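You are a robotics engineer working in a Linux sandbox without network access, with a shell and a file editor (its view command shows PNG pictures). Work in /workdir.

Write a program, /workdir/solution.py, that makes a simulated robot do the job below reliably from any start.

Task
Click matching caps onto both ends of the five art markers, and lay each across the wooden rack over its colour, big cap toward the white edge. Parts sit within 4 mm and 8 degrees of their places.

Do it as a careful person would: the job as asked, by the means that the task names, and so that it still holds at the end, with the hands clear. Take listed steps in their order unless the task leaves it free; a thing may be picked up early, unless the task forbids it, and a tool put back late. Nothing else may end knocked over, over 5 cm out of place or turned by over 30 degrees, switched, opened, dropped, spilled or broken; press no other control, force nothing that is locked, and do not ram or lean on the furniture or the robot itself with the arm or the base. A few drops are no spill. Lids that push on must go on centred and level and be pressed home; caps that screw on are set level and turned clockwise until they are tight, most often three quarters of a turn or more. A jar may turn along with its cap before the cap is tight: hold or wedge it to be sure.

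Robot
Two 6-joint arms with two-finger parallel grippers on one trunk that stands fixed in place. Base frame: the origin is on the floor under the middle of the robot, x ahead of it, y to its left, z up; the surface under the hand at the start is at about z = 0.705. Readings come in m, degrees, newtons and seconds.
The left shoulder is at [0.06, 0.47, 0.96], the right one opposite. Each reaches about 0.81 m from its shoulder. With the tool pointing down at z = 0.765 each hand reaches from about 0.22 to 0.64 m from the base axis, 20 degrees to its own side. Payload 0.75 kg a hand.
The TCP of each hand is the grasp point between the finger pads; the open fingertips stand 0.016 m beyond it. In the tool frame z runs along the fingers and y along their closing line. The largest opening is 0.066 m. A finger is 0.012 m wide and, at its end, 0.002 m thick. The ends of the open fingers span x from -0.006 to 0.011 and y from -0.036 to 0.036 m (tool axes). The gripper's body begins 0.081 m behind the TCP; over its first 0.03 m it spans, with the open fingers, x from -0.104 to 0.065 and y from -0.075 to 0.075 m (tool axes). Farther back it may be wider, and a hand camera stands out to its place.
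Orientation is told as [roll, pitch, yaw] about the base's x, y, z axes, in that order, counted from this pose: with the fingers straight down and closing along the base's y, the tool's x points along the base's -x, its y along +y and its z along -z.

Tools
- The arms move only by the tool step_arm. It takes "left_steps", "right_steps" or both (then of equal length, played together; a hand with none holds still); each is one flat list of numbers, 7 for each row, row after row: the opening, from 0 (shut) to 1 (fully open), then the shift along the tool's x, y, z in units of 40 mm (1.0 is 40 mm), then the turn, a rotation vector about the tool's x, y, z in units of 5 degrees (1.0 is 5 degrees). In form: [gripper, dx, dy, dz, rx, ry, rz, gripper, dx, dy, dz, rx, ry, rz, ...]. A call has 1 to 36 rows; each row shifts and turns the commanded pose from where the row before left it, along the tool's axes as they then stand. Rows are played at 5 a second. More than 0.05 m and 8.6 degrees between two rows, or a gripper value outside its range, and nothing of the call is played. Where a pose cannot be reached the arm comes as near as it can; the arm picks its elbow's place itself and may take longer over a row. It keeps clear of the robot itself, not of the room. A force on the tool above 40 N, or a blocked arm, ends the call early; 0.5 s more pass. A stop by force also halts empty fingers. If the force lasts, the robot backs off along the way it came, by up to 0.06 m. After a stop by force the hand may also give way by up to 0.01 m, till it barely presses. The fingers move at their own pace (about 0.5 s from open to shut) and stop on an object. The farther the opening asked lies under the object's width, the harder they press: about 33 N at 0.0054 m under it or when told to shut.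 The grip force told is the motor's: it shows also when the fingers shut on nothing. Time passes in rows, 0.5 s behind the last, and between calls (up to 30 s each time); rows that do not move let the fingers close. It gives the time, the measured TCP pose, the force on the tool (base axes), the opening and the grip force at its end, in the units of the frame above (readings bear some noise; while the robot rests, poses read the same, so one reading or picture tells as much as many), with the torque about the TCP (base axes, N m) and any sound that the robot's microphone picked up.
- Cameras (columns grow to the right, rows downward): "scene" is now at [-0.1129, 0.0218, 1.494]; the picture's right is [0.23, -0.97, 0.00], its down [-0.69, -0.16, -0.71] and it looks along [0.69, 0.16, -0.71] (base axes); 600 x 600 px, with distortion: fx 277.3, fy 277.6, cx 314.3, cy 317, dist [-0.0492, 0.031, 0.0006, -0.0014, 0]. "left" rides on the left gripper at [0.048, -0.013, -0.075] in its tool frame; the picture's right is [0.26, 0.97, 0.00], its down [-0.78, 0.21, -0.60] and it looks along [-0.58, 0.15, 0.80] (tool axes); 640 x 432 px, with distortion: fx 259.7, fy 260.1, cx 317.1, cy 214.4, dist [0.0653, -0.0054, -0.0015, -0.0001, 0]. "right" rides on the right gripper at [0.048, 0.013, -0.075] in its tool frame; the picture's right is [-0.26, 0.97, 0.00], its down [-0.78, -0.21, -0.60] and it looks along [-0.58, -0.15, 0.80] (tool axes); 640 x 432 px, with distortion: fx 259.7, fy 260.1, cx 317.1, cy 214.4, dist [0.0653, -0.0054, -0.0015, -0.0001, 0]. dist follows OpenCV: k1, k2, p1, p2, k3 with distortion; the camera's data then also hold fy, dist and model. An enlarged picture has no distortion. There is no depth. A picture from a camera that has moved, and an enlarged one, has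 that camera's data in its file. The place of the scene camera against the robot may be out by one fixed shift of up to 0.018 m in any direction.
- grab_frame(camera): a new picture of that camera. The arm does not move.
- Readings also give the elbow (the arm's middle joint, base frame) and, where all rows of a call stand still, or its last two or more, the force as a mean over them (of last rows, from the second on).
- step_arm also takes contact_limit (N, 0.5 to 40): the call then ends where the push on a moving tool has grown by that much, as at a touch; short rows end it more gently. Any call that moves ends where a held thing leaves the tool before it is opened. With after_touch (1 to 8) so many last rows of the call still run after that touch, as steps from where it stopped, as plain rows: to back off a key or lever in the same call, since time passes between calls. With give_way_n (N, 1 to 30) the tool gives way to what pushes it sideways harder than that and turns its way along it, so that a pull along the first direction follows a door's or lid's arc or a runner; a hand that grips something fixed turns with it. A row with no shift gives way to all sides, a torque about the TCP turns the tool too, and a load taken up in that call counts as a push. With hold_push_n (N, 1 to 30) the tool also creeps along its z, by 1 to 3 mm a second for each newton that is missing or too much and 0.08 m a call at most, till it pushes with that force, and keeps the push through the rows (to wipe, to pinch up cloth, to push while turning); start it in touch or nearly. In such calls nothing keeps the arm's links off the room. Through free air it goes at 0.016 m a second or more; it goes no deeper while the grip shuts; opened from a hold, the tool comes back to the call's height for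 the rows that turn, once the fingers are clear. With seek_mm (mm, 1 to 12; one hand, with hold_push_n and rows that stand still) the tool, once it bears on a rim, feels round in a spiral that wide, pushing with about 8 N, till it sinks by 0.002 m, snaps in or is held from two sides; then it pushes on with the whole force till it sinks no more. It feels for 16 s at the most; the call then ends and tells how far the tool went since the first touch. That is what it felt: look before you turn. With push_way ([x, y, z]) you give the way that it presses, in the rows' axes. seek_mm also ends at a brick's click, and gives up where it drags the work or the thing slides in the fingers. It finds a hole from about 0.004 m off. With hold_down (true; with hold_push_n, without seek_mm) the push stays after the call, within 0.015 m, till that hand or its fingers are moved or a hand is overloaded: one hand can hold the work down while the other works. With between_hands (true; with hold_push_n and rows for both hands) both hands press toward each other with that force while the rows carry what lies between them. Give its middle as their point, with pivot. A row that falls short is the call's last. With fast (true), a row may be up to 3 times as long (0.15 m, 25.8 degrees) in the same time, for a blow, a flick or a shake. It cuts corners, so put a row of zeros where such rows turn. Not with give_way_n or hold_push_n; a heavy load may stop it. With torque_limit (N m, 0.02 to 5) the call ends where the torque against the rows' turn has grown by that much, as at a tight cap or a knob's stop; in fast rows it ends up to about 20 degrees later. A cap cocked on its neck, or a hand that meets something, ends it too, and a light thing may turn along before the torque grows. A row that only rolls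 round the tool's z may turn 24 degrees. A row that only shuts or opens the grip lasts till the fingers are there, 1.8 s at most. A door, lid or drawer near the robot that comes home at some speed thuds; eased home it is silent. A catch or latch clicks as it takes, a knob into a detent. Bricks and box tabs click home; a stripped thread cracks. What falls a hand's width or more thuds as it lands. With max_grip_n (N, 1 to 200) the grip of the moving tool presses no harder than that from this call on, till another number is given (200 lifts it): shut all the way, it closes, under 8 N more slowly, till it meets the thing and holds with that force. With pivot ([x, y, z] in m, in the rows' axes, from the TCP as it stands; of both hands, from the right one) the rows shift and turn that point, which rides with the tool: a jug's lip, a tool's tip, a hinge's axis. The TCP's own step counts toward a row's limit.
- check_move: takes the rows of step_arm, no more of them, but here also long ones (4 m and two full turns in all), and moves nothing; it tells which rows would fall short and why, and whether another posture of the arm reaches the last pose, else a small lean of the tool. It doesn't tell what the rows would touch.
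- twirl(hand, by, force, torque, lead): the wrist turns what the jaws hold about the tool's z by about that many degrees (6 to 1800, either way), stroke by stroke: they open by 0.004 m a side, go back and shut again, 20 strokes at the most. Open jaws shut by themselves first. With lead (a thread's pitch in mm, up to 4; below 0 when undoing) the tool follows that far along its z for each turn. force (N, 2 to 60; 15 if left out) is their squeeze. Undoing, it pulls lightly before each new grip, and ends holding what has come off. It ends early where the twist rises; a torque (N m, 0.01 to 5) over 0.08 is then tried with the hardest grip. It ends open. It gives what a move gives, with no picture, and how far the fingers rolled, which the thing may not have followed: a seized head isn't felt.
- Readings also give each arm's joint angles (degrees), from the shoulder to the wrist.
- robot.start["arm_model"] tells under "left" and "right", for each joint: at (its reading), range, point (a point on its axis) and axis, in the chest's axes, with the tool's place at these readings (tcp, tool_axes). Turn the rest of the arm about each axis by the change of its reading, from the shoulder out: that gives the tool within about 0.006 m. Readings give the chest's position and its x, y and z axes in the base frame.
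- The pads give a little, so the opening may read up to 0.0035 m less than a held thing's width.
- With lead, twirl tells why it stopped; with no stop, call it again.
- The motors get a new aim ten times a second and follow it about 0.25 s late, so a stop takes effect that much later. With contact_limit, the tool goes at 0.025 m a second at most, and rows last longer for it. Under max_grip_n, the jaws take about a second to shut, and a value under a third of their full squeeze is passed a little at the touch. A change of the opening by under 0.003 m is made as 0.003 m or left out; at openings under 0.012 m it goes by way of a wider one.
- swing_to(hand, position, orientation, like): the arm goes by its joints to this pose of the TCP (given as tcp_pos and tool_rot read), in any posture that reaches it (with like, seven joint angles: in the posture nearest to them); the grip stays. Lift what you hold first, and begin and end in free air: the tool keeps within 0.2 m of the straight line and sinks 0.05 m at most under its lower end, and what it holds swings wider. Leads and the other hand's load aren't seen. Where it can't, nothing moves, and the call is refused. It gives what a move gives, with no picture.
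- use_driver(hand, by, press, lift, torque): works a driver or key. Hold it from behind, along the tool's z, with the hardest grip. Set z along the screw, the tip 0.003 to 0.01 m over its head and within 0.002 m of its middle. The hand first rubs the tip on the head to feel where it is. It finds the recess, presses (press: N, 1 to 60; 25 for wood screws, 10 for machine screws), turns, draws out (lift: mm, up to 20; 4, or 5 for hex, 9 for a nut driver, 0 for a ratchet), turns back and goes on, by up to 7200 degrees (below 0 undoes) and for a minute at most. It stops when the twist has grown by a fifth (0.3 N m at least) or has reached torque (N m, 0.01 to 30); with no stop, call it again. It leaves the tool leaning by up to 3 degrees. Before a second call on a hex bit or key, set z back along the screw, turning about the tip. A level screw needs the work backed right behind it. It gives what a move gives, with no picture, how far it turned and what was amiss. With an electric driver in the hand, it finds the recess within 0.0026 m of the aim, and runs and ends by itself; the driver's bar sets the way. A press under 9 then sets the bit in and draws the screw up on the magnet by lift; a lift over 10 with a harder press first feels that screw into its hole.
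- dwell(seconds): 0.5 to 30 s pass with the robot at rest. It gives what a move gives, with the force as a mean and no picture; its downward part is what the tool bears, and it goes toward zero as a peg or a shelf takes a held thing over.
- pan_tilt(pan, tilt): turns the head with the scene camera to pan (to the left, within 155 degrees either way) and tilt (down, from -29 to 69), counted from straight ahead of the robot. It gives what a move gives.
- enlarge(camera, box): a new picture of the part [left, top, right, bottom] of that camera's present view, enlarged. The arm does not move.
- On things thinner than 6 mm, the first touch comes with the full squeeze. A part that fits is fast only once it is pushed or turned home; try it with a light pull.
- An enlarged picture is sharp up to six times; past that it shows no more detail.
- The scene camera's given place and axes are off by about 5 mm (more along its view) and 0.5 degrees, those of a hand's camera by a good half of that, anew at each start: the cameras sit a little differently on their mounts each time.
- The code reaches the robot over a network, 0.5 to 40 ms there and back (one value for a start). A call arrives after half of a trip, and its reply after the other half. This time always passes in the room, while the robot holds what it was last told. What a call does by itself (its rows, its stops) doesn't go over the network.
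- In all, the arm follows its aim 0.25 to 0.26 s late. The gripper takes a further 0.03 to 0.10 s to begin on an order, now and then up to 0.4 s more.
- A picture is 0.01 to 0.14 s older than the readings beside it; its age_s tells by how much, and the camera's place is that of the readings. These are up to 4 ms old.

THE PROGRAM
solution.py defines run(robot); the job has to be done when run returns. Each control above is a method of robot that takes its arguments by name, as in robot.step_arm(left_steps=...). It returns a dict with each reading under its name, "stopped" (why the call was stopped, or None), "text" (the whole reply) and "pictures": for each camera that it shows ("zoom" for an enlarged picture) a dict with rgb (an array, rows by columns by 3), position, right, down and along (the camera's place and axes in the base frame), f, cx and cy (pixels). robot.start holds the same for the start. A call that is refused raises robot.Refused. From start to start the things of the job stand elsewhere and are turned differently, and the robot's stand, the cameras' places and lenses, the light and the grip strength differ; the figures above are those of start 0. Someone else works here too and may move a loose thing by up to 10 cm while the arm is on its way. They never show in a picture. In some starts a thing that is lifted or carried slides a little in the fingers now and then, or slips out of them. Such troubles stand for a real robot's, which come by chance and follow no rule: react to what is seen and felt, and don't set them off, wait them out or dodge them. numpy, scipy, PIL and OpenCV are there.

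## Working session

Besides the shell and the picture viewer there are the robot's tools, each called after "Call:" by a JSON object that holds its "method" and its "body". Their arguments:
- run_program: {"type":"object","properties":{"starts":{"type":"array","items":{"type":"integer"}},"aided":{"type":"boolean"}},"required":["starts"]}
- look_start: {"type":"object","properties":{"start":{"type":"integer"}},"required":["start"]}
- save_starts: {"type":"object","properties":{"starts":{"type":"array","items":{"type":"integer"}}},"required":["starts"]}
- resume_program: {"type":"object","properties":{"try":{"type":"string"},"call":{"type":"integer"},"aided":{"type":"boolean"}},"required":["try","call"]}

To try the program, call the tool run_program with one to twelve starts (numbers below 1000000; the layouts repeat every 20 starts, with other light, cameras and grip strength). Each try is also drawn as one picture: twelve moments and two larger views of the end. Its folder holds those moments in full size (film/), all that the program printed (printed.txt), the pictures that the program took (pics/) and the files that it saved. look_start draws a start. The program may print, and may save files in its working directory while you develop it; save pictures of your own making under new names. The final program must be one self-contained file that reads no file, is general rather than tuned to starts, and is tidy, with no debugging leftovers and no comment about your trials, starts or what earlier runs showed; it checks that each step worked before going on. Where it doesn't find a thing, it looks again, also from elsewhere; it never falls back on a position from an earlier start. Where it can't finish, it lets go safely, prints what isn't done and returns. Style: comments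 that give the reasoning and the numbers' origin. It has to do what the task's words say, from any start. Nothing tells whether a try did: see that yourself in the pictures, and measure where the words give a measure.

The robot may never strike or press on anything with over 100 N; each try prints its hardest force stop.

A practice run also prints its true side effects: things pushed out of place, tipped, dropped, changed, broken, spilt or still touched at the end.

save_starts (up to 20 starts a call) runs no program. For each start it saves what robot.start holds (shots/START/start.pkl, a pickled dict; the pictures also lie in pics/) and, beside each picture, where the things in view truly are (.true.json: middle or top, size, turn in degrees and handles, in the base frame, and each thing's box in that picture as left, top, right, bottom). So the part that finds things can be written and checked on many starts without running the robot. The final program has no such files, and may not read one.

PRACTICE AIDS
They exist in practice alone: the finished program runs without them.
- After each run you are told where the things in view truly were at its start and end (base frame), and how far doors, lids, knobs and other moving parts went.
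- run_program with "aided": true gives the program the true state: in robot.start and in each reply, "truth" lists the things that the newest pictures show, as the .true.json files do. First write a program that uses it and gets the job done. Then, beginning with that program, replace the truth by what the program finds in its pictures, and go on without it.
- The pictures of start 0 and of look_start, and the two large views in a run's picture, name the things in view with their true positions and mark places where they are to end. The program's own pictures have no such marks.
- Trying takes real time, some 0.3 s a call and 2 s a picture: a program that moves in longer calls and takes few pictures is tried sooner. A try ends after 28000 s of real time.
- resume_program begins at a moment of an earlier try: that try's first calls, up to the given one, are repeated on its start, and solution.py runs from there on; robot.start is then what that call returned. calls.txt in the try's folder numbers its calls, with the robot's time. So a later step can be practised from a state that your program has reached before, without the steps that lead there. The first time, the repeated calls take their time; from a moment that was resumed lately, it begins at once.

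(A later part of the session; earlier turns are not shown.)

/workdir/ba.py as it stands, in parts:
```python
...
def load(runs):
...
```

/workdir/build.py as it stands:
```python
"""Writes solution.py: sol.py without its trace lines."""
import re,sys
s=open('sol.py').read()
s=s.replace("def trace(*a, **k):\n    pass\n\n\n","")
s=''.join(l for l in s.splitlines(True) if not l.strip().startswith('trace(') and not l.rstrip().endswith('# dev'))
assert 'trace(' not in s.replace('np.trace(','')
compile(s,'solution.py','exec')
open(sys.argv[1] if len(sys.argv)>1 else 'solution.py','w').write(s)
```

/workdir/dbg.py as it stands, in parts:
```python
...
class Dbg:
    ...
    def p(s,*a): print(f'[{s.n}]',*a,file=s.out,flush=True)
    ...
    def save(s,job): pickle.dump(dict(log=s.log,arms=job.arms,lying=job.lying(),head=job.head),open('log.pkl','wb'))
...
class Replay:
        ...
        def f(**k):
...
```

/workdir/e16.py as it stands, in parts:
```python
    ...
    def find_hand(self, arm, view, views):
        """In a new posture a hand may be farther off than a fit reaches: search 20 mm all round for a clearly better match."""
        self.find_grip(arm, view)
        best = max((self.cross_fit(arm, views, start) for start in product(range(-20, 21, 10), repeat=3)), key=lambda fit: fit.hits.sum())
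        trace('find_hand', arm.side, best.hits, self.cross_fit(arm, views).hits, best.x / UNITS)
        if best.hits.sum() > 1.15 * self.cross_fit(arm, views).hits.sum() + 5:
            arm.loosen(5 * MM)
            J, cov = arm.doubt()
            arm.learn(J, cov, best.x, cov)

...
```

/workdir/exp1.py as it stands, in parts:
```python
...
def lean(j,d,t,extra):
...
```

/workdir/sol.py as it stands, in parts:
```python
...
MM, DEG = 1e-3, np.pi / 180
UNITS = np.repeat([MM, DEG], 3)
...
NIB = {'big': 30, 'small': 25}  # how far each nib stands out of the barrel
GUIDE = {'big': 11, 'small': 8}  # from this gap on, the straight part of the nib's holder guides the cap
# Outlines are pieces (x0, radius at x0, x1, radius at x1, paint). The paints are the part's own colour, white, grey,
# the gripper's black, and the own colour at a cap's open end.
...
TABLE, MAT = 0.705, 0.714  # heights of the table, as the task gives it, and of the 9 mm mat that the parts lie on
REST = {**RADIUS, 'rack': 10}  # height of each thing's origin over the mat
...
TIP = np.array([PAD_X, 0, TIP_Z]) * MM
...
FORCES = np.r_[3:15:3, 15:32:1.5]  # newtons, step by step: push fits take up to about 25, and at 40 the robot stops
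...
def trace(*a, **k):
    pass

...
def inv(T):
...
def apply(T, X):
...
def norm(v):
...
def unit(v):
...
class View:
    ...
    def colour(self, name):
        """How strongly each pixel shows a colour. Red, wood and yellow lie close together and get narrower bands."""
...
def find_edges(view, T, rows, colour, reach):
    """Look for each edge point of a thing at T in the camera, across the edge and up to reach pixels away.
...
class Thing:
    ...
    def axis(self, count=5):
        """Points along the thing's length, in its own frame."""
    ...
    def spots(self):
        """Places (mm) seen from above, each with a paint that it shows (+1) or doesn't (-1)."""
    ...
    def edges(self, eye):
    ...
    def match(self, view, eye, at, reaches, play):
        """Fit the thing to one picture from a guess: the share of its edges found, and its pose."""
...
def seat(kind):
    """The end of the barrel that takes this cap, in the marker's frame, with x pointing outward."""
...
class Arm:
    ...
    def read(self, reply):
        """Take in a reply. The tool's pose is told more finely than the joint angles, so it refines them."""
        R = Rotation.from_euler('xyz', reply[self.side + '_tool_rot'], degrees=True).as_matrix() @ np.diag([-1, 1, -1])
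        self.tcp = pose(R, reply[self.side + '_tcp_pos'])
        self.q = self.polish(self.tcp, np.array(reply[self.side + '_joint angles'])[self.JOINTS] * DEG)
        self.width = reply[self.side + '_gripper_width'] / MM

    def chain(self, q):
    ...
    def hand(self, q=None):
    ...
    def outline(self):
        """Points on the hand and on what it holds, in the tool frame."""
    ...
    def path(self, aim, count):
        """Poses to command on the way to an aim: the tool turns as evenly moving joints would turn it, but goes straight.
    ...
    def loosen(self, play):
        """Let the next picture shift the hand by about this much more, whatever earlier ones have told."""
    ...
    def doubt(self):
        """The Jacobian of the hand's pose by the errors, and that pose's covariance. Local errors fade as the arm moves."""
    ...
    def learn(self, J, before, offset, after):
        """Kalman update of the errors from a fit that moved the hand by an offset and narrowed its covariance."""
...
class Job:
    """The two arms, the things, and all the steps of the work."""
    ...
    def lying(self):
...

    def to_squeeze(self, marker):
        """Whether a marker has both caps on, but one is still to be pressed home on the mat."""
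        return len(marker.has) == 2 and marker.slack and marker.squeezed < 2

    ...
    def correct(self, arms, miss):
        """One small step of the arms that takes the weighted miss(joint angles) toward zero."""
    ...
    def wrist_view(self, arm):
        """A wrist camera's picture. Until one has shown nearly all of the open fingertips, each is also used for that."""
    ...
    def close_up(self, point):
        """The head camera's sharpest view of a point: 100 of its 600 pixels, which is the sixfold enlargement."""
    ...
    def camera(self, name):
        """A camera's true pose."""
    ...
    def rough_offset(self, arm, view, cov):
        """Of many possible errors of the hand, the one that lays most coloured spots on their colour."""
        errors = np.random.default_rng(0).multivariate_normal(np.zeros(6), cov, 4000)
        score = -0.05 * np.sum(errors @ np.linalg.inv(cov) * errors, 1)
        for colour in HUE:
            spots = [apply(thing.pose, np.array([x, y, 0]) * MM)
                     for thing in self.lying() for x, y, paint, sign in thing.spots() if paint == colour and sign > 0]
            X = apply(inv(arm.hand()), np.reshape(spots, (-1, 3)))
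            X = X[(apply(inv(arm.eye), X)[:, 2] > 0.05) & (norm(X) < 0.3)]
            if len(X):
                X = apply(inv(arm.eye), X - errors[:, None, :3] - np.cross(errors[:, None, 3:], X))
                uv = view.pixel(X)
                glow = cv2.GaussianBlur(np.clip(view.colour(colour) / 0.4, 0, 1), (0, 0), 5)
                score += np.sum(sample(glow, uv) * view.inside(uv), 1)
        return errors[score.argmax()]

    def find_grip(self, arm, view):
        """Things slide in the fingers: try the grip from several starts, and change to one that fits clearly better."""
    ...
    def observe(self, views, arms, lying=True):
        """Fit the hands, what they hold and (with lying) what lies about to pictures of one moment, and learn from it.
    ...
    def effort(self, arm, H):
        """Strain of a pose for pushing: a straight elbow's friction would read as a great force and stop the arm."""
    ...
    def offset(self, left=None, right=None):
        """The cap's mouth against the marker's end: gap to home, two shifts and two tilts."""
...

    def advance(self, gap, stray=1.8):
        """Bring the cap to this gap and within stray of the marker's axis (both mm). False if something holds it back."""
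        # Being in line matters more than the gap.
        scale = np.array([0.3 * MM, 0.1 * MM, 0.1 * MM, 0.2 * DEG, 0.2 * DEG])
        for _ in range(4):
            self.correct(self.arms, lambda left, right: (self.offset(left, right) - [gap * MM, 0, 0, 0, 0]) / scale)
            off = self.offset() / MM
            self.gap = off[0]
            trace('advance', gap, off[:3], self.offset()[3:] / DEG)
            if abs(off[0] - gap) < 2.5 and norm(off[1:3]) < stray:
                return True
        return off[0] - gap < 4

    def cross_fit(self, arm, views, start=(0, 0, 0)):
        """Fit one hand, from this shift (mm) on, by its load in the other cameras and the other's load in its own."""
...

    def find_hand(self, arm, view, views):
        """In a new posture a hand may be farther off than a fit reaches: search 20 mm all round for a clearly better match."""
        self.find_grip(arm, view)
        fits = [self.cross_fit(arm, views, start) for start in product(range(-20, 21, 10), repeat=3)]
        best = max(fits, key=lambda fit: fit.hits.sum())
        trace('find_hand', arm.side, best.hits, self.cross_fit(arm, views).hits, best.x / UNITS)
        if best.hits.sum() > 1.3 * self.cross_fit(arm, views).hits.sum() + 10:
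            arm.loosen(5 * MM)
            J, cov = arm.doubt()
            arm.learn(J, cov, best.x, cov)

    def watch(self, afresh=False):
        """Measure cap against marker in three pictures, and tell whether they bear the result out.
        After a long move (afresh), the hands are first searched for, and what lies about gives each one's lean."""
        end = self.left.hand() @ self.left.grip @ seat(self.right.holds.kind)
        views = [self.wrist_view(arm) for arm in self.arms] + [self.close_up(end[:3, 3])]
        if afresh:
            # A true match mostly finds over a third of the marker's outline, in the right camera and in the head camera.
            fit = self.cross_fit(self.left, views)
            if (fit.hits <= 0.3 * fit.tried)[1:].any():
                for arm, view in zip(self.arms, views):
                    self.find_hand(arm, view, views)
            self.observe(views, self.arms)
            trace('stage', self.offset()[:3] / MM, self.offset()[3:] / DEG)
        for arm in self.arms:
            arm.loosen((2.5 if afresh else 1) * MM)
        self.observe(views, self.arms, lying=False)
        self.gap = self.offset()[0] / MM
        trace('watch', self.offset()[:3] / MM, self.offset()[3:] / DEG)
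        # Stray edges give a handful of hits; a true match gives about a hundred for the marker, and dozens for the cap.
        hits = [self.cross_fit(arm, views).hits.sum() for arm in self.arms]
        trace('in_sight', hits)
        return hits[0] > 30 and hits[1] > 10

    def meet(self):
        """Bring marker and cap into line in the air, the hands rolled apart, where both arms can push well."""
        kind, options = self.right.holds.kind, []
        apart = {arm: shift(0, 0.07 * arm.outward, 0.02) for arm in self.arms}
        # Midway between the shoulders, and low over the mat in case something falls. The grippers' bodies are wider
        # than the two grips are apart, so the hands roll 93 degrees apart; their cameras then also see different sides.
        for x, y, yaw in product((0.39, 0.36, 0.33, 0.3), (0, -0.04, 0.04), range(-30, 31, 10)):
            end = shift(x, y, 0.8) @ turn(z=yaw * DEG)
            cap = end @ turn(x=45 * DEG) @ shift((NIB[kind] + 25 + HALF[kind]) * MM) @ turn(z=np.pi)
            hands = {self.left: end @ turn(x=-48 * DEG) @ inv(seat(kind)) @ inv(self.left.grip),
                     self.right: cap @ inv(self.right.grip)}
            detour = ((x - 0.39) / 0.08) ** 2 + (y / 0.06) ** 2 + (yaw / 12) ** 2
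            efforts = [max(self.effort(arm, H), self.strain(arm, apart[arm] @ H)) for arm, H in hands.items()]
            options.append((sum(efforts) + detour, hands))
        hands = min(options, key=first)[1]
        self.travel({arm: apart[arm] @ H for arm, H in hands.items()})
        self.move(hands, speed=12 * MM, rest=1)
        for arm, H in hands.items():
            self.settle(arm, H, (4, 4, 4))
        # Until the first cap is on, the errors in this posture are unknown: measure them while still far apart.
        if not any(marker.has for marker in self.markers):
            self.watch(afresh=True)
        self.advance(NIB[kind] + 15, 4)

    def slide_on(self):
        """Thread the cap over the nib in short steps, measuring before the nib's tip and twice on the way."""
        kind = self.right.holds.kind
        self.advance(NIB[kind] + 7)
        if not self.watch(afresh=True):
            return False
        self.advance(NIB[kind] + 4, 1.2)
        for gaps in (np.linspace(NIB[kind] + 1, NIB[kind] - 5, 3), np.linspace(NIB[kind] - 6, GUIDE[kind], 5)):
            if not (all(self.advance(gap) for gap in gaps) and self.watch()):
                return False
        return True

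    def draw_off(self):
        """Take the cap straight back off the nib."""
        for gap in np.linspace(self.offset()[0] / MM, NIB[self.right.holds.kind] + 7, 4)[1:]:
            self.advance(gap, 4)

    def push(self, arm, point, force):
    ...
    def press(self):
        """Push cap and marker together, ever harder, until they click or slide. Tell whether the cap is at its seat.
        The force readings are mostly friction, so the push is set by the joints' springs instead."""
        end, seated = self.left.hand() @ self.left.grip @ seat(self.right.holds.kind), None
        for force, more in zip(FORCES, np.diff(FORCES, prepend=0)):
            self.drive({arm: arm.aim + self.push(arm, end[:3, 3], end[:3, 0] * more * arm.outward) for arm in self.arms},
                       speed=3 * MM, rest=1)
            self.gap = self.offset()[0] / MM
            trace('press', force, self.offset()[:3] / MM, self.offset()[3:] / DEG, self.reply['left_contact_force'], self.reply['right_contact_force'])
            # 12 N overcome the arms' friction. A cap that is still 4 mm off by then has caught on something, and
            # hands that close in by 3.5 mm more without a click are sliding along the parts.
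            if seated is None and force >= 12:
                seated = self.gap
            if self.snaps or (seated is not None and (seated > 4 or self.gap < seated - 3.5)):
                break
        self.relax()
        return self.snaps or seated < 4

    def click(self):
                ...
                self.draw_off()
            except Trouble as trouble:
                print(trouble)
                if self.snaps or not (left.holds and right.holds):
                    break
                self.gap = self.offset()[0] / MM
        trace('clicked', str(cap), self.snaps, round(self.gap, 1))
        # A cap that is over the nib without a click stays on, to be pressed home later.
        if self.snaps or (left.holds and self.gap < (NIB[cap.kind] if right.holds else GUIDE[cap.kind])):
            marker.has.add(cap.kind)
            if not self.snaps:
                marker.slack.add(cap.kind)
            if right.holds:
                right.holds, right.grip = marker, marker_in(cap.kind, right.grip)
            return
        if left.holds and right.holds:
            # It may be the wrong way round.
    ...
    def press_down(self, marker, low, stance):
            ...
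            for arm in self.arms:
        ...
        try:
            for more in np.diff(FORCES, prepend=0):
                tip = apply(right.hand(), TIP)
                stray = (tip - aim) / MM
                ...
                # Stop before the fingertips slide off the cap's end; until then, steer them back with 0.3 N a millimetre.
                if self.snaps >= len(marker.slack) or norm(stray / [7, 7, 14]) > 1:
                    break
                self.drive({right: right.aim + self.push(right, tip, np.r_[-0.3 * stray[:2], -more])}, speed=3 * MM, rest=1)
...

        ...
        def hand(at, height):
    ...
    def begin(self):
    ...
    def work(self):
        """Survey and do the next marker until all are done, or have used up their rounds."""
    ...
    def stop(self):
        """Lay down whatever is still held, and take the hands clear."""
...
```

```bash
cd /workdir && cat > e21.py <<'EOF'
s=open('old/sol_e20.py').read()
def rep(a,b):
    global s
    assert s.count(a)==1,(s.count(a),a); s=s.replace(a,b)
# the force reading
rep('''        self.width = reply[self.side + '_gripper_width'] / MM
''','''        self.width, self.force = reply[self.side + '_gripper_width'] / MM, norm(reply[self.side + '_contact_force'])
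''')
rep('''            for more in np.diff(FORCES, prepend=0):
                tip = apply(right.hand(), TIP)''','''            # The shoulder's friction swallows over a third of a downward push, so here the steps go on to nearly twice
            # as much, until the reading comes within 7 N of the robot's stop.
            for more in np.diff(np.r_[FORCES, 33:58:2], prepend=0):
                tip = apply(right.hand(), TIP)''')
rep('''norm(stray / [7, 7, 14]) > 1:
''','''norm(stray / [7, 7, 14]) > 1 or right.force > 33:
''')
# spots of one colour
rep('''    def to_squeeze(self, marker):''','''    def painted(self, colour):
        """Places where lying things show this colour."""
        return np.reshape([apply(thing.pose, np.array([x, y, 0]) * MM) for thing in self.lying()
                           for x, y, paint, sign in thing.spots() if paint == colour and sign > 0], (-1, 3))

    def to_squeeze(self, marker):''')
rep('''            spots = [apply(thing.pose, np.array([x, y, 0]) * MM)
                     for thing in self.lying() for x, y, paint, sign in thing.spots() if paint == colour and sign > 0]
            X = apply(inv(arm.hand()), np.reshape(spots, (-1, 3)))
''','''            X = apply(inv(arm.hand()), self.painted(colour))
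''')
# advance beside the axis
rep('''    def advance(self, gap, stray=1.8):
        """Bring the cap to this gap and within stray of the marker's axis (both mm). False if something holds it back."""
        # Being in line matters more than the gap.
        scale = np.array([0.3 * MM, 0.1 * MM, 0.1 * MM, 0.2 * DEG, 0.2 * DEG])
        for _ in range(4):
            self.correct(self.arms, lambda left, right: (self.offset(left, right) - [gap * MM, 0, 0, 0, 0]) / scale)
            off = self.offset() / MM
            self.gap = off[0]
            trace('advance', gap, off[:3], self.offset()[3:] / DEG)
            if abs(off[0] - gap) < 2.5 and norm(off[1:3]) < stray:
''','''    def advance(self, gap, stray=1.8, beside=(0, 0)):
        """Bring the cap to this gap, and within stray of the marker's axis or of a line beside it (all mm).
        False if something holds it back."""
        # Being in line matters more than the gap.
        aim, scale = np.r_[gap, beside, 0, 0] * MM, np.array([0.3 * MM, 0.1 * MM, 0.1 * MM, 0.2 * DEG, 0.2 * DEG])
        for _ in range(4):
            self.correct(self.arms, lambda left, right: (self.offset(left, right) - aim) / scale)
            off = self.offset() / MM
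            self.gap = off[0]
            trace('advance', gap, off[:3], self.offset()[3:] / DEG)
            if abs(off[0] - gap) < 2.5 and norm(off[1:3] - beside) < stray:
''')
rep('''        """Take the cap straight back off the nib."""
        for gap in np.linspace(self.offset()[0] / MM, NIB[self.right.holds.kind] + 7, 4)[1:]:
            self.advance(gap, 4)
''','''        """Take the cap straight back, off the nib or from beside it."""
        off = self.offset() / MM
        for gap in np.linspace(off[0], NIB[self.right.holds.kind] + 7, 4)[1:]:
            self.advance(gap, 4, off[1:3])
''')
a=s.index('    def find_hand(self'); b=s.index('    def meet(self')
s=s[:a]+'''    def find_hand(self, arm, view, views):
        """In a new posture a hand may be farther off than a fit reaches: search 20 mm all round for a clearly better match.
        A cap's short outline also fits other things of its colour, so it must be the marker that matches better."""
        self.find_grip(arm, view)
        fits = [self.cross_fit(arm, views, start) for start in product(range(-20, 21, 10), repeat=3)]
        best, now = max(fits, key=lambda fit: fit.hits.sum()), self.cross_fit(arm, views)
        trace('find_hand', arm.side, best.hits, now.hits, best.x / UNITS)
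        on_marker = [1, 2] if arm is self.left else [1]
        if best.hits[on_marker].sum() > 1.3 * now.hits[on_marker].sum() + 10:
            arm.loosen(5 * MM)
            J, cov = arm.doubt()
            arm.learn(J, cov, best.x, cov)

    def shown(self, view):
        """How many edge points of the held marker a picture shows where they should be, and how many it could show."""
        marker, at = self.left.holds, inv(self.camera(view.camera)) @ self.left.hand() @ self.left.grip
        points, *_, tried = find_edges(view, at, marker.edges(inv(at)[:3, 3]), marker.colour, 2)
        return len(points), tried

    def watch(self, afresh=False):
        """Measure cap against marker in three pictures, and tell whether they bear the result out.
        After a long move (afresh), what lies about first gives each hand's lean."""
        end = self.left.hand() @ self.left.grip @ seat(self.right.holds.kind)
        views = [self.wrist_view(arm) for arm in self.arms] + [self.close_up(end[:3, 3])]
        for last in (False, True):
            if afresh:
                self.observe(views, self.arms)
            for arm in self.arms:
                arm.loosen((2.5 if afresh else 1) * MM)
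            self.observe(views, self.arms, lying=False)
            self.gap = self.offset()[0] / MM
            trace('watch', self.offset()[:3] / MM, self.offset()[3:] / DEG)
            # A true match shows over 40 % of the marker's outline, leaving aside what the hands hide from the head,
            # and the 25 points of the nib's holder, which can be as grey as the mat.
            (near, of_near), (far, of_far) = map(self.shown, views[1:])
            trace('in_sight', near, of_near, far, of_far)
            if near > 0.4 * (of_near - 25) and far > 0.2 * of_far:
                return True
            if last:
                return False
            for arm, view in zip(self.arms, views):
                self.find_hand(arm, view, views)

    def camouflage(self, cap):
        """A cost for a pose where the head camera sees the cap against something of its own colour, and loses its outline."""
        eye, held = self.head[:3, 3], self.right.holds
        rays = apply(cap, np.vstack([held.axis(), held.axis() + [20 * MM, 0, 0]])) - eye
        behind = eye + rays * (MAT + REST['rack'] * MM - eye[2]) / rays[:, 2:]
        # It is clear of a patch from 28 mm on: half of its width, half of the patch's, and a margin.
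        return max(28 - norm(self.painted(held.colour)[:, None] - behind).min(initial=1) / MM, 0) ** 2 / 200

'''+s[b:]
rep('''            options.append((sum(efforts) + detour, hands))
''','''            options.append((sum(efforts) + detour + self.camouflage(cap), hands))
''')
rep('''            if not (all(self.advance(gap) for gap in gaps) and self.watch()):
                return False
''','''            # The narrower mouth is 5 mm in radius: farther off than that, the nib has passed outside the cap.
            if not (all(self.advance(gap) for gap in gaps) and self.watch() and norm(self.offset()[1:3]) < 5 * MM):
                return False
''')
rep('''        return self.snaps or seated < 4
''','''        return self.snaps or (seated < 4 and self.gap > OVERRUN)
''')
rep('''(left.holds and self.gap < (NIB[cap.kind] if right.holds else GUIDE[cap.kind])):''',
    '''(left.holds and OVERRUN < self.gap < (NIB[cap.kind] if right.holds else GUIDE[cap.kind])):''')
rep('''# Outlines are pieces''','''OVERRUN = -20  # the fingers slide less far along the parts: at such a gap, the cap has passed beside the barrel
# Outlines are pieces''')
open('sol.py','w').write(s)
EOF
python3 e21.py && cat > wt.py <<'EOF'
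# test watch() on the recorded meetings, optionally with a hand put wrong
import sys,copy
from dbg import *
def setup(e):
    j=copy.deepcopy(e['job']); P=[{**p,'rgb':cv2.imread('/workdir/'+f if not f.startswith('/') else f)[...,::-1].copy()} for p,f in e['pics']]
    it=iter(P); j.picture=lambda *a:next(it); return j
if __name__=='__main__':
    mode=sys.argv[1]; rng=np.random.default_rng(int(sys.argv[2][-3:]))
    out,meets=pickle.load(open(f'ws/{sys.argv[2]}.pkl','rb'))
    for k,e in enumerate(out):
        if mode!='plain' and k%3!=int(sys.argv[2][-3:])%3 and k%4: continue
        j=setup(e); log=[]; sol.trace=lambda k,*a: log.append((k,)+a) if k in('in_sight','find_hand') else None
        g0=j.offset()[0]/MM
        if mode!='plain':
            arm=j.right if mode=='right' else j.left; arm.doubt(); arm.error[15:18]+=unit(rng.normal(size=3))*rng.uniform(8,18)*MM
        v=j.watch(e['afresh']); err=(j.offset()-e['after'])[:3]/MM
        print(mode,e['run'],e['n'],j.right.holds.kind,f'{g0:.0f}',v,f'{norm(err[1:]):.1f} {err[0]:.1f}',[tuple(map(int,l[1:])) for l in log if l[0]=='in_sight'],flush=True)
EOF
export OMP_NUM_THREADS=1 OPENBLAS_NUM_THREADS=1; time (ls runs | grep ^042 | xargs -P2 -n1 python3 wt.py plain > tmp/plain.txt 2>&1); wc -l tmp/plain.txt; awk '$6!="True" || $7>1.5 || NF>12' tmp/plain.txt | head -30
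```

```text
248 tmp/plain.txt
plain 042_start514 51 big 54 True 15.0 6.5 [(0, 0, 135, 188)]
plain 042_start514 64 big 26 True 15.7 4.0 [(4, 55, 132, 188), (44, 52, 132, 188)]
plain 042_start514 73 big 12 False 0.7 -0.1 [(11, 81, 116, 188), (11, 81, 116, 188)]
real	1m18.543s
user	2m25.345s
sys	0m1.500s
```

```bash
cd /workdir && python3 - <<'EOF'
s=open('e21.py').read()
a='''        fits = [self.cross_fit(arm, views, start) for start in product(range(-20, 21, 10), repeat=3)]
        best, now = max(fits, key=lambda fit: fit.hits.sum()), self.cross_fit(arm, views)
        trace('find_hand', arm.side, best.hits, now.hits, best.x / UNITS)
        on_marker = [1, 2] if arm is self.left else [1]
        if best.hits[on_marker].sum() > 1.3 * now.hits[on_marker].sum() + 10:
'''
b='''        best = max((self.cross_fit(arm, views, start) for start in product(range(-20, 21, 10), repeat=3)),
                   key=lambda fit: fit.hits.sum())
        trace('find_hand', arm.side, best.hits, [self.shown(view)[0] for view in views], best.x / UNITS)
        judges = [1, 2] if arm is self.left else [1]
        if best.hits[judges].sum() > 1.3 * sum(self.shown(views[i])[0] for i in judges) + 10:
'''
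assert a in s; open('e21.py','w').write(s.replace(a,b))
EOF
python3 e21.py; export OMP_NUM_THREADS=1 OPENBLAS_NUM_THREADS=1; cat > wsum.py <<'EOF'
import sys,collections
C=collections.Counter(); bad=[]
for l in open(sys.argv[1]):
    w=l.split()
    if len(w)<8 or w[5] not in('True','False'): print(l.rstrip()); continue
    g=float(w[4])-(5 if w[3]=='big' else 0); st=0 if g>41 else 1 if g>26 else 2 if g>14 else 3
    if w[1]=='042_start514' and int(w[2])<80: continue
    ok=float(w[6])<2.5; C[st,w[5],'right' if ok else 'wrong']+=1
    if w[5]=='True' and not ok and st>0: bad.append(l.rstrip())
for k in sorted(C): print(k,C[k])
print(*bad[:25],sep='\n')
EOF
time (ls runs | grep ^042 | xargs -P2 -n1 python3 wt.py right > tmp/right.txt 2>&1); python3 wsum.py tmp/right.txt
```

```text
(0, 'True', 'right') 5
(0, 'True', 'wrong') 2
(1, 'False', 'wrong') 1
(1, 'True', 'right') 37
(1, 'True', 'wrong') 6
(2, 'False', 'wrong') 1
(2, 'True', 'right') 22
(2, 'True', 'wrong') 1
(3, 'False', 'right') 1
(3, 'True', 'right') 46
(3, 'True', 'wrong') 1
right 042_start401 112 small 32 True 6.8 -0.3 [(29, 29, 134, 198)]
right 042_start401 488 big 26 True 4.0 8.4 [(5, 28, 127, 188)]
right 042_start401 670 small 32 True 12.4 11.4 [(0, 18, 143, 198)]
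right 042_start510 109 small 32 True 9.6 3.4 [(5, 26, 152, 198)]
right 042_start511 492 big 37 True 16.1 -1.9 [(15, 53, 132, 188)]
right 042_start514 564 big 37 True 3.5 7.3 [(3, 23, 117, 188)]
right 042_start516 111 small 34 True 10.3 1.5 [(1, 26, 170, 198)]
right 042_start516 693 big 12 True 7.2 -0.1 [(25, 80, 101, 196)]
real	4m23.751s
user	8m1.358s
sys	0m1.011s
```

```bash
cd /workdir && export OMP_NUM_THREADS=1 OPENBLAS_NUM_THREADS=1; time (ls runs | grep ^042 | xargs -P2 -n1 python3 wt.py left > tmp/left.txt 2>&1); python3 wsum.py tmp/left.txt
```

```text
(0, 'True', 'right') 6
(0, 'True', 'wrong') 1
(1, 'True', 'right') 43
(1, 'True', 'wrong') 1
(2, 'True', 'right') 24
(3, 'True', 'right') 48
left 042_start514 564 big 37 True 7.1 6.4 [(0, 20, 115, 188)]
real	4m44.441s
user	8m37.730s
sys	0m0.963s
```

```bash
cd /workdir && python3 - <<'EOF'
s=open('e21.py').read()
a=s.index("            # A true match shows over 40"); b=s.index("            for arm, view in zip(self.arms, views):\n                self.find_hand")
s=s[:a]+'''            # A true match shows the right camera over 40 % of the marker's outline, and the head, past the hands, 20 %.
            # The 25 points of the nib's holder can be as grey as the mat, so after a search they aren't insisted on.
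            (near, of_near), (far, of_far) = map(self.shown, views[1:])
            trace('in_sight', near, of_near, far, of_far)
            matched = near > 0.4 * (of_near - 25 * searched) and far > 0.2 * of_far
            if matched or searched:
                return matched
'''+s[b:]
s=s.replace("for last in (False, True):","for searched in (False, True):")
open('e21.py','w').write(s)
EOF
python3 e21.py; export OMP_NUM_THREADS=1 OPENBLAS_NUM_THREADS=1; time (ls runs | grep ^042 | xargs -P2 -n1 python3 wt.py right > tmp/right.txt 2>&1); python3 wsum.py tmp/right.txt;  (ls runs | grep ^042 | xargs -P2 -n1 python3 wt.py plain > tmp/plain.txt 2>&1); awk '$6!="True" || $7>1.5' tmp/plain.txt | head -30; awk 'NF>12' tmp/plain.txt | wc -l
```

```text
(0, 'True', 'right') 6
(0, 'True', 'wrong') 1
(1, 'False', 'wrong') 1
(1, 'True', 'right') 42
(1, 'True', 'wrong') 1
(2, 'False', 'wrong') 1
(2, 'True', 'right') 23
(3, 'False', 'right') 1
(3, 'True', 'right') 47
right 042_start401 112 small 32 True 6.8 -0.3 [(29, 29, 134, 198)]
plain 042_start514 51 big 54 True 15.1 6.3 [(0, 0, 135, 188), (0, 0, 135, 188)]
plain 042_start514 57 big 38 True 16.7 4.5 [(5, 26, 139, 188), (21, 22, 138, 188)]
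plain 042_start514 64 big 26 True 15.7 4.0 [(4, 55, 132, 188), (44, 52, 132, 188)]
plain 042_start514 73 big 12 True 14.3 3.4 [(11, 81, 116, 188), (62, 79, 116, 188)]
11
real	5m8.314s
user	9m20.415s
sys	0m0.997s
```

```bash
cd /workdir && cat > mt2.py <<'EOF'
from dbg import *
import copy
class Stop(Exception): pass
for f in sorted(glob.glob('ws/042*.pkl')):
    o=[]
    for run,n,j0 in pickle.load(open(f,'rb'))[1]:
        res=[]
        for use in (0,1):
            j=copy.deepcopy(j0); cam=j.camouflage
            if not use: j.camouflage=lambda cap:0
            j.travel=lambda h:None
            def move(h,**k): raise Stop(h)
            j.move=move
            try: j.meet()
            except Stop as s: h=s.args[0]
            cap=h[j.right]@j.right.grip; end=h[j.left]@j.left.grip@seat(j.right.holds.kind)
            res.append((round(end[0,3],2).item(),round(end[1,3],2).item(),round(np.arctan2(end[1,0],end[0,0])/DEG),round(float(cam(cap)),1),round(float(sum(j.effort(a,H) for a,H in h.items())),1)))
        if res[0]!=res[1] or res[0][3]>.5: o.append(f'{j.right.holds}: {res[0]}->{res[1]}')
    print(f,*o,sep='\n   ')
EOF
python3 mt2.py
```

```text
ws/042_start401.pkl
   big blue cap: (0.39, 0.0, 0, 2.1, 0.0)->(0.39, -0.04, 0, 0.0, 0.0)
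ws/042_start405.pkl
ws/042_start409.pkl
ws/042_start510.pkl
ws/042_start511.pkl
   small blue cap: (0.36, -0.04, 0, 0.2, 0.0)->(0.33, 0.0, 0, 0.0, 0.2)
   small purple cap: (0.39, 0.0, 0, 3.0, 0.0)->(0.36, 0.0, 0, 0.0, 0.0)
ws/042_start513.pkl
ws/042_start514.pkl
   big purple cap: (0.39, 0.0, -10, 2.5, 0.8)->(0.39, 0.04, -10, 0.0, 0.4)
   small purple cap: (0.39, -0.0, 0, 3.4, 0.0)->(0.39, 0.04, 0, 0.0, 0.0)
ws/042_start516.pkl
```

```bash
cd /workdir && cp sol.py old/sol_e21.py && cat > stub_miss.py <<'EOF'
import sys; sys.path.insert(0,'/workdir')
from dbg import *
def run(robot):
    d=Dbg(); j=Job(robot); rng=np.random.default_rng(int(abs(robot.start['left_tcp_pos'][0])*1e4)); w=Job.watch; done=set()
    def watch(self,afresh=False):
        v=w(self,afresh); cap=self.right.holds
        if afresh and self.gap<NIB[cap.kind]+13 and cap not in done:
            done.add(cap); a=rng.uniform(0,6.28); r=rng.choice([4,7,10,14,17]); e=self.right.grip[:3,:3]@[0,np.cos(a),np.sin(a)]*r*MM
            self.right.error[15:18]+=e; d.p('FAULT off line',r,e/MM)
        return v
    Job.watch=watch
    try:
        j.begin(); ck=d.check
        def check(job):
            ck(job)
            if d.n>480: raise Done
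        d.check=check
        j.work()
    except Done: print('CAPPED')
    finally: d.save(j)
EOF
cp stub_miss.py solution.py
```

```text
(no output)
```

Call:
{"method": "run_program", "body": {"starts": [514,510,401,516], "aided": true}}

```text
start 514: the program ran to its end; ended at 855 s after 611 calls; force stops 0; side effects: none; picture: runs/043_start514/film.png
truly, at the start (base frame, m): wooden marker rack middle [0.513, 0.042, 0.726], turned -14.0 degrees; red art marker middle [0.476, 0.233, 0.721], turned 100.0 degrees; yellow art marker middle [0.385, 0.228, 0.721], turned 109.0 degrees; green art marker middle [0.324, 0.212, 0.721], turned 101.0 degrees; blue art marker middle [0.533, 0.218, 0.721], turned 107.0 degrees; purple art marker middle [0.431, 0.208, 0.721], turned 105.0 degrees; big red art marker cap middle [0.424, -0.145, 0.722], turned 110.0 degrees; small red art marker cap middle [0.365, -0.253, 0.721], turned 106.0 degrees; big yellow art marker cap middle [0.319, -0.15, 0.722], turned 100.0 degrees; small yellow art marker cap middle [0.523, -0.257, 0.721], turned 83.0 degrees; big green art marker cap middle [0.527, -0.15, 0.722], turned 113.0 degrees; small green art marker cap middle [0.422, -0.262, 0.721], turned 87.0 degrees; big blue art marker cap middle [0.377, -0.165, 0.722], turned 119.0 degrees; small blue art marker cap middle [0.468, -0.248, 0.721], turned 101.0 degrees; big purple art marker cap middle [0.47, -0.16, 0.722], turned 96.0 degrees; small purple art marker cap middle [0.321, -0.26, 0.721], turned 91.0 degrees
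truly, at the end (base frame, m): wooden marker rack middle [0.513, 0.042, 0.726], turned -14.0 degrees; red art marker middle [0.476, 0.233, 0.722], turned -3.0 degrees; yellow art marker middle [0.385, 0.228, 0.722], turned 6.0 degrees; green art marker middle [0.52, 0.041, 0.738], turned -104.0 degrees; blue art marker middle [0.513, 0.009, 0.738], turned -104.0 degrees; purple art marker middle [0.506, -0.022, 0.738], turned -104.0 degrees; big red art marker cap middle [0.425, -0.145, 0.723], turned 5.0 degrees; small red art marker cap middle [0.366, -0.253, 0.721], turned -165.0 degrees; big yellow art marker cap middle [0.319, -0.15, 0.723], turned -6.0 degrees; small yellow art marker cap middle [0.523, -0.257, 0.721], turned -33.0 degrees; big green art marker cap middle [0.567, 0.029, 0.738], turned 76.0 degrees; small green art marker cap middle [0.447, 0.058, 0.738], turned -104.0 degrees; big blue art marker cap middle [0.56, -0.002, 0.738], turned 76.0 degrees; small blue art marker cap middle [0.44, 0.027, 0.738], turned -104.0 degrees; big purple art marker cap middle [0.553, -0.033, 0.738], turned 76.0 degrees; small purple art marker cap middle [0.433, -0.004, 0.738], turned -104.0 degrees
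CAPPED

start 510: the program ran to its end; ended at 807 s after 527 calls; force stops 0; side effects: none; picture: runs/043_start510/film.png
truly, at the start (base frame, m): wooden marker rack middle [0.407, 0.012, 0.726], turned 0.0 degrees; red art marker middle [0.522, 0.195, 0.721], turned 78.0 degrees; yellow art marker middle [0.431, 0.19, 0.721], turned 88.0 degrees; green art marker middle [0.37, 0.175, 0.721], turned 79.0 degrees; blue art marker middle [0.579, 0.18, 0.721], turned 86.0 degrees; purple art marker middle [0.477, 0.17, 0.721], turned 83.0 degrees; big red art marker cap middle [0.47, -0.183, 0.722], turned 85.0 degrees; small red art marker cap middle [0.41, -0.291, 0.721], turned 104.0 degrees; big yellow art marker cap middle [0.364, -0.188, 0.722], turned 73.0 degrees; small yellow art marker cap middle [0.568, -0.295, 0.721], turned 81.0 degrees; big green art marker cap middle [0.573, -0.188, 0.722], turned 88.0 degrees; small green art marker cap middle [0.467, -0.3, 0.721], turned 85.0 degrees; big blue art marker cap middle [0.422, -0.202, 0.722], turned 94.0 degrees; small blue art marker cap middle [0.513, -0.285, 0.721], turned 99.0 degrees; big purple art marker cap middle [0.515, -0.198, 0.722], turned 69.0 degrees; small purple art marker cap middle [0.366, -0.297, 0.721], turned 89.0 degrees
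truly, at the end (base frame, m): wooden marker rack middle [0.407, 0.012, 0.726], turned 0.0 degrees; red art marker middle [0.522, 0.195, 0.721], turned 74.0 degrees; yellow art marker middle [0.432, 0.19, 0.721], turned 83.0 degrees; green art marker middle [0.415, 0.012, 0.738], turned -90.0 degrees; blue art marker middle [0.415, -0.02, 0.738], turned -90.0 degrees; purple art marker middle [0.414, -0.052, 0.738], turned 90.0 degrees; big red art marker cap middle [0.47, -0.183, 0.723], turned 177.0 degrees; small red art marker cap middle [0.41, -0.291, 0.721], turned -42.0 degrees; big yellow art marker cap middle [0.364, -0.188, 0.723], turned 173.0 degrees; small yellow art marker cap middle [0.568, -0.295, 0.721], turned -10.0 degrees; big green art marker cap middle [0.463, 0.012, 0.738], turned 90.0 degrees; small green art marker cap middle [0.34, 0.011, 0.738], turned -90.0 degrees; big blue art marker cap middle [0.463, -0.02, 0.738], turned 90.0 degrees; small blue art marker cap middle [0.34, -0.021, 0.738], turned -90.0 degrees; big purple art marker cap middle [0.462, -0.052, 0.738], turned -89.0 degrees; small purple art marker cap middle [0.339, -0.053, 0.738], turned -90.0 degrees
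CAPPED

start 401: the program ran to its end; ended at 795 s after 543 calls; force stops 0; side effects: none; picture: runs/043_start401/film.png
truly, at the start (base frame, m): wooden marker rack middle [0.544, 0.035, 0.726], turned 7.0 degrees; red art marker middle [0.527, 0.222, 0.721], turned 97.0 degrees; yellow art marker middle [0.437, 0.218, 0.721], turned 106.0 degrees; green art marker middle [0.375, 0.203, 0.721], turned 98.0 degrees; blue art marker middle [0.585, 0.207, 0.721], turned 104.0 degrees; purple art marker middle [0.482, 0.198, 0.721], turned 102.0 degrees; big red art marker cap middle [0.473, -0.155, 0.722], turned 107.0 degrees; small red art marker cap middle [0.413, -0.262, 0.721], turned 105.0 degrees; big yellow art marker cap middle [0.367, -0.16, 0.722], turned 96.0 degrees; small yellow art marker cap middle [0.571, -0.268, 0.721], turned 82.0 degrees; big green art marker cap middle [0.576, -0.161, 0.722], turned 110.0 degrees; small green art marker cap middle [0.47, -0.272, 0.721], turned 86.0 degrees; big blue art marker cap middle [0.425, -0.174, 0.722], turned 116.0 degrees; small blue art marker cap middle [0.516, -0.258, 0.721], turned 100.0 degrees; big purple art marker cap middle [0.518, -0.17, 0.722], turned 92.0 degrees; small purple art marker cap middle [0.369, -0.269, 0.721], turned 90.0 degrees
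truly, at the end (base frame, m): wooden marker rack middle [0.544, 0.036, 0.726], turned 7.0 degrees; red art marker middle [0.527, 0.222, 0.722], turned -2.0 degrees; yellow art marker middle [0.437, 0.218, 0.722], turned 7.0 degrees; green art marker middle [0.551, 0.036, 0.738], turned -83.0 degrees; blue art marker middle [0.556, 0.005, 0.738], turned 97.0 degrees; purple art marker middle [0.56, -0.027, 0.738], turned 97.0 degrees; big red art marker cap middle [0.473, -0.155, 0.723], turned 6.0 degrees; small red art marker cap middle [0.413, -0.262, 0.721], turned 11.0 degrees; big yellow art marker cap middle [0.367, -0.16, 0.723], turned -5.0 degrees; small yellow art marker cap middle [0.571, -0.268, 0.721], turned -11.0 degrees; big green art marker cap middle [0.599, 0.042, 0.738], turned 97.0 degrees; small green art marker cap middle [0.477, 0.027, 0.738], turned -83.0 degrees; big blue art marker cap middle [0.603, 0.011, 0.738], turned -83.0 degrees; small blue art marker cap middle [0.481, -0.005, 0.738], turned 97.0 degrees; big purple art marker cap middle [0.608, -0.021, 0.738], turned -82.0 degrees; small purple art marker cap middle [0.486, -0.036, 0.738], turned 98.0 degrees
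CAPPED

start 516: the program ran to its end; ended at 769 s after 538 calls; force stops 0; side effects: none; picture: runs/043_start516/film.png
truly, at the start (base frame, m): wooden marker rack middle [0.32, -0.049, 0.726], turned 146.0 degrees; red art marker middle [0.422, 0.145, 0.721], turned 80.0 degrees; yellow art marker middle [0.331, 0.14, 0.721], turned 90.0 degrees; green art marker middle [0.27, 0.125, 0.721], turned 82.0 degrees; blue art marker middle [0.479, 0.13, 0.721], turned 88.0 degrees; purple art marker middle [0.377, 0.12, 0.721], turned 86.0 degrees; big red art marker cap middle [0.37, -0.233, 0.722], turned 87.0 degrees; small red art marker cap middle [0.31, -0.341, 0.721], turned 104.0 degrees; big yellow art marker cap middle [0.264, -0.238, 0.722], turned 76.0 degrees; small yellow art marker cap middle [0.468, -0.345, 0.721], turned 81.0 degrees; big green art marker cap middle [0.473, -0.238, 0.722], turned 90.0 degrees; small green art marker cap middle [0.367, -0.35, 0.721], turned 85.0 degrees; big blue art marker cap middle [0.322, -0.252, 0.722], turned 97.0 degrees; small blue art marker cap middle [0.413, -0.335, 0.721], turned 99.0 degrees; big purple art marker cap middle [0.415, -0.248, 0.722], turned 72.0 degrees; small purple art marker cap middle [0.266, -0.347, 0.721], turned 89.0 degrees
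truly, at the end (base frame, m): wooden marker rack middle [0.32, -0.049, 0.726], turned 146.0 degrees; red art marker middle [0.279, -0.099, 0.738], turned -124.0 degrees; yellow art marker middle [0.297, -0.072, 0.738], turned -122.0 degrees; green art marker middle [0.314, -0.045, 0.738], turned -124.0 degrees; blue art marker middle [0.479, 0.13, 0.721], turned 85.0 degrees; purple art marker middle [0.377, 0.12, 0.721], turned 83.0 degrees; big red art marker cap middle [0.239, -0.072, 0.738], turned -124.0 degrees; small red art marker cap middle [0.342, -0.14, 0.738], turned 56.0 degrees; big yellow art marker cap middle [0.257, -0.045, 0.738], turned -124.0 degrees; small yellow art marker cap middle [0.359, -0.114, 0.738], turned 56.0 degrees; big green art marker cap middle [0.274, -0.018, 0.738], turned -124.0 degrees; small green art marker cap middle [0.376, -0.086, 0.738], turned 56.0 degrees; big blue art marker cap middle [0.322, -0.252, 0.723], turned -168.0 degrees; small blue art marker cap middle [0.413, -0.335, 0.721], turned -133.0 degrees; big purple art marker cap middle [0.415, -0.248, 0.723], turned 169.0 degrees; small purple art marker cap middle [0.266, -0.347, 0.721], turned -163.0 degrees
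CAPPED
```

```bash
cd /workdir && python3 build.py && for r in runs/043*; do echo $r; awk '/FAULT/{printf "  off %s:",$5} /\] watch/{gsub(/[][]/," "); printf " %.0f/%.0f",$3,sqrt($4*$4+$5*$5)} /clicked/{print " =>",$3,$4,$6,$7} /PRINT|STOPPED/{print}' $r/out.txt; done; for f in runs/043*/out.txt; do awk -v f=$(basename $(dirname $f)) '/\] poke/{last=$0; n++; next} /SOUND snap/{if(n){print f,"SNAP after",n,last; n=0}; next} {if(n>1){print f,"NO after",n,last}; n=0}' $f; done | sed -e 's/  */ /g' -e 's/\[ /[/g' | cut -c1-150
```

```text
runs/043_start401
 52/6 35/1  off 10: 25/2 25/11 36/2 24/1 11/1 => big purple 1 -1.4
 30/2  off 17: 21/1 20/17 32/2 20/1 11/1 => small purple 1 -0.7
 37/4  off 4: 26/3 25/4 10/1 => big blue 1 -1.5
 31/0  off 14: 21/1 21/14 31/1 19/0 10/1 => small blue 1 -1.0
 38/2  off 10: 29/2 27/11 39/1 24/1 10/1 => big green 1 -0.4
 32/3  off 7: 22/1 22/8 31/2 21/0 10/0 => small green 1 -0.9
runs/043_start510
 55/4 38/0 38/0  off 17: 26/1 26/16 36/3 36/3 24/1 11/0 => big purple 1 -0.5
 33/2  off 4: 22/4 7/0 => small purple 1 0.6
 39/4  off 17: 25/4 25/4 11/3 11/17 37/2 26/2 11/1 => big blue 1 -0.8
 33/3 33/3  off 17: 18/1 20/19 30/1 21/1 8/0 => small blue 1 -2.0
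 39/3 39/3  off 4: 28/2 28/2 11/0 => big green 1 1.1
 33/3 33/3  off 14: 21/0 21/13 32/0 32/0 22/1 8/1 => small green 1 -1.4
runs/043_start514
 60/4 36/1  off 17: 25/0 25/17 38/0 24/1 13/0 => big purple 1 -1.1
 36/3  off 10: 22/1 10/5 10/12 32/1 20/1 10/0 => small purple 1 -0.9
 38/2  off 10: 27/3 27/11 35/1 24/0 12/0 => big blue 1 -0.5
 33/0  off 7: 32/7 20/1 10/0 => small blue 1 -0.3
 37/2  off 7: 35/6 26/1 12/1 36/2 27/1 12/0 => big green 1 -1.0
 32/3  off 14: 20/3 20/13 32/1 21/1 10/0 => small green 1 -1.1
runs/043_start516
 58/5 38/1  off 17: 25/2 11/2 10/16 38/1 23/1 11/1 => big red 1 -1.0
 34/2  off 10: 19/3 19/8 32/1 20/0 9/1 => small red 1 -1.3
 39/5  off 7: 38/7 23/2 12/1 => big yellow 1 -1.3
 32/4  off 17: 21/2 21/16 32/1 21/1 9/1 => small yellow 1 -0.8
 40/2  off 4: 25/4 12/1 => big green 1 -0.9
 33/1  off 17: 19/1 20/17 31/1 20/2 11/1 => small green 1 -1.0
```

```bash
cd /workdir && ls && wc -l sol.py solution.py && cat stub.py && cat lg.sh
```

```text
__pycache__
a.txt
armerr.pkl
b.txt
ba.py
build.py
c1.py
c2.py
c3.py
c4.py
cf.py
cmp.py
cs.py
dbg.py
dev.py
ds.py
e1.py
e10.py
e11.py
e12.py
e13.py
e14.py
e15.py
e16.py
e17.py
e18.py
e2.py
e21.py
e3.py
e4.py
e5.py
e6.py
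e7.py
e8.py
e9.py
ed.py
ev.py
exp1.py
exp13.py
fg.py
fg2.py
fg3.py
fing.py
fr.npy
fr.py
fr2.py
gq.py
lc.py
lg.sh
lq.py
m.png
m2.png
mkres.py
mont.py
mouth.pkl
mt.py
mt2.py
old
pb.py
pc.py
pics
pl2.py
plot.py
ps.py
pt.py
q0.txt
q12.txt
q5.txt
q7.txt
r105.py
reach.py
rk.py
rs.py
runs
same.py
sc.py
sd.py
shots
sol.py
solution.py
st.py
st2.py
start0
stub.py
stub_cap.py
stub_fault.py
stub_miss.py
stub_slack.py
sv.py
sv2.py
sv3.py
t1.py
t2.py
t3.py
tab.py
tj.py
tk.py
tm.py
tmp
tp.py
tq.py
ts.py
tt.py
tv.py
vis.py
wds.py
ws
ws.py
wst.py
wsum.py
wt.py
  1848 sol.py
  1817 solution.py
  3665 total
import sys; sys.path.insert(0,'/workdir')
from dbg import *
def run(robot):
    d=Dbg(); j=Job(robot)
    try:
        j.begin()
        ck=d.check
        def check(job):
            ck(job)
            if d.n>1500: raise Done
        d.check=check
        j.work(); print('todo',[str(m) for m in j.todo()],[(str(m),m.slack) for m in j.markers if m.slack])
    except Done: print('CAPPED')
    finally: d.save(j)
#!/bin/bash
# lg.sh run from to [all]
f=runs/$1/out.txt; pat='\] (advance|obs|press|mouth|same|settle|watch|CHECK|fingers|meet|level)'; [ -n "$4" ] && pat="$4"
awk -v a=${2:-0} -v b=${3:-99999} '{n=substr($1,2,length($1)-2)+0; if(n>=a&&n<=b)print}' $f | grep -v -E "$pat" | sed -e 's/  */ /g' -e 's/\[ /[/g' | cut -c1-${W:-200}
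```

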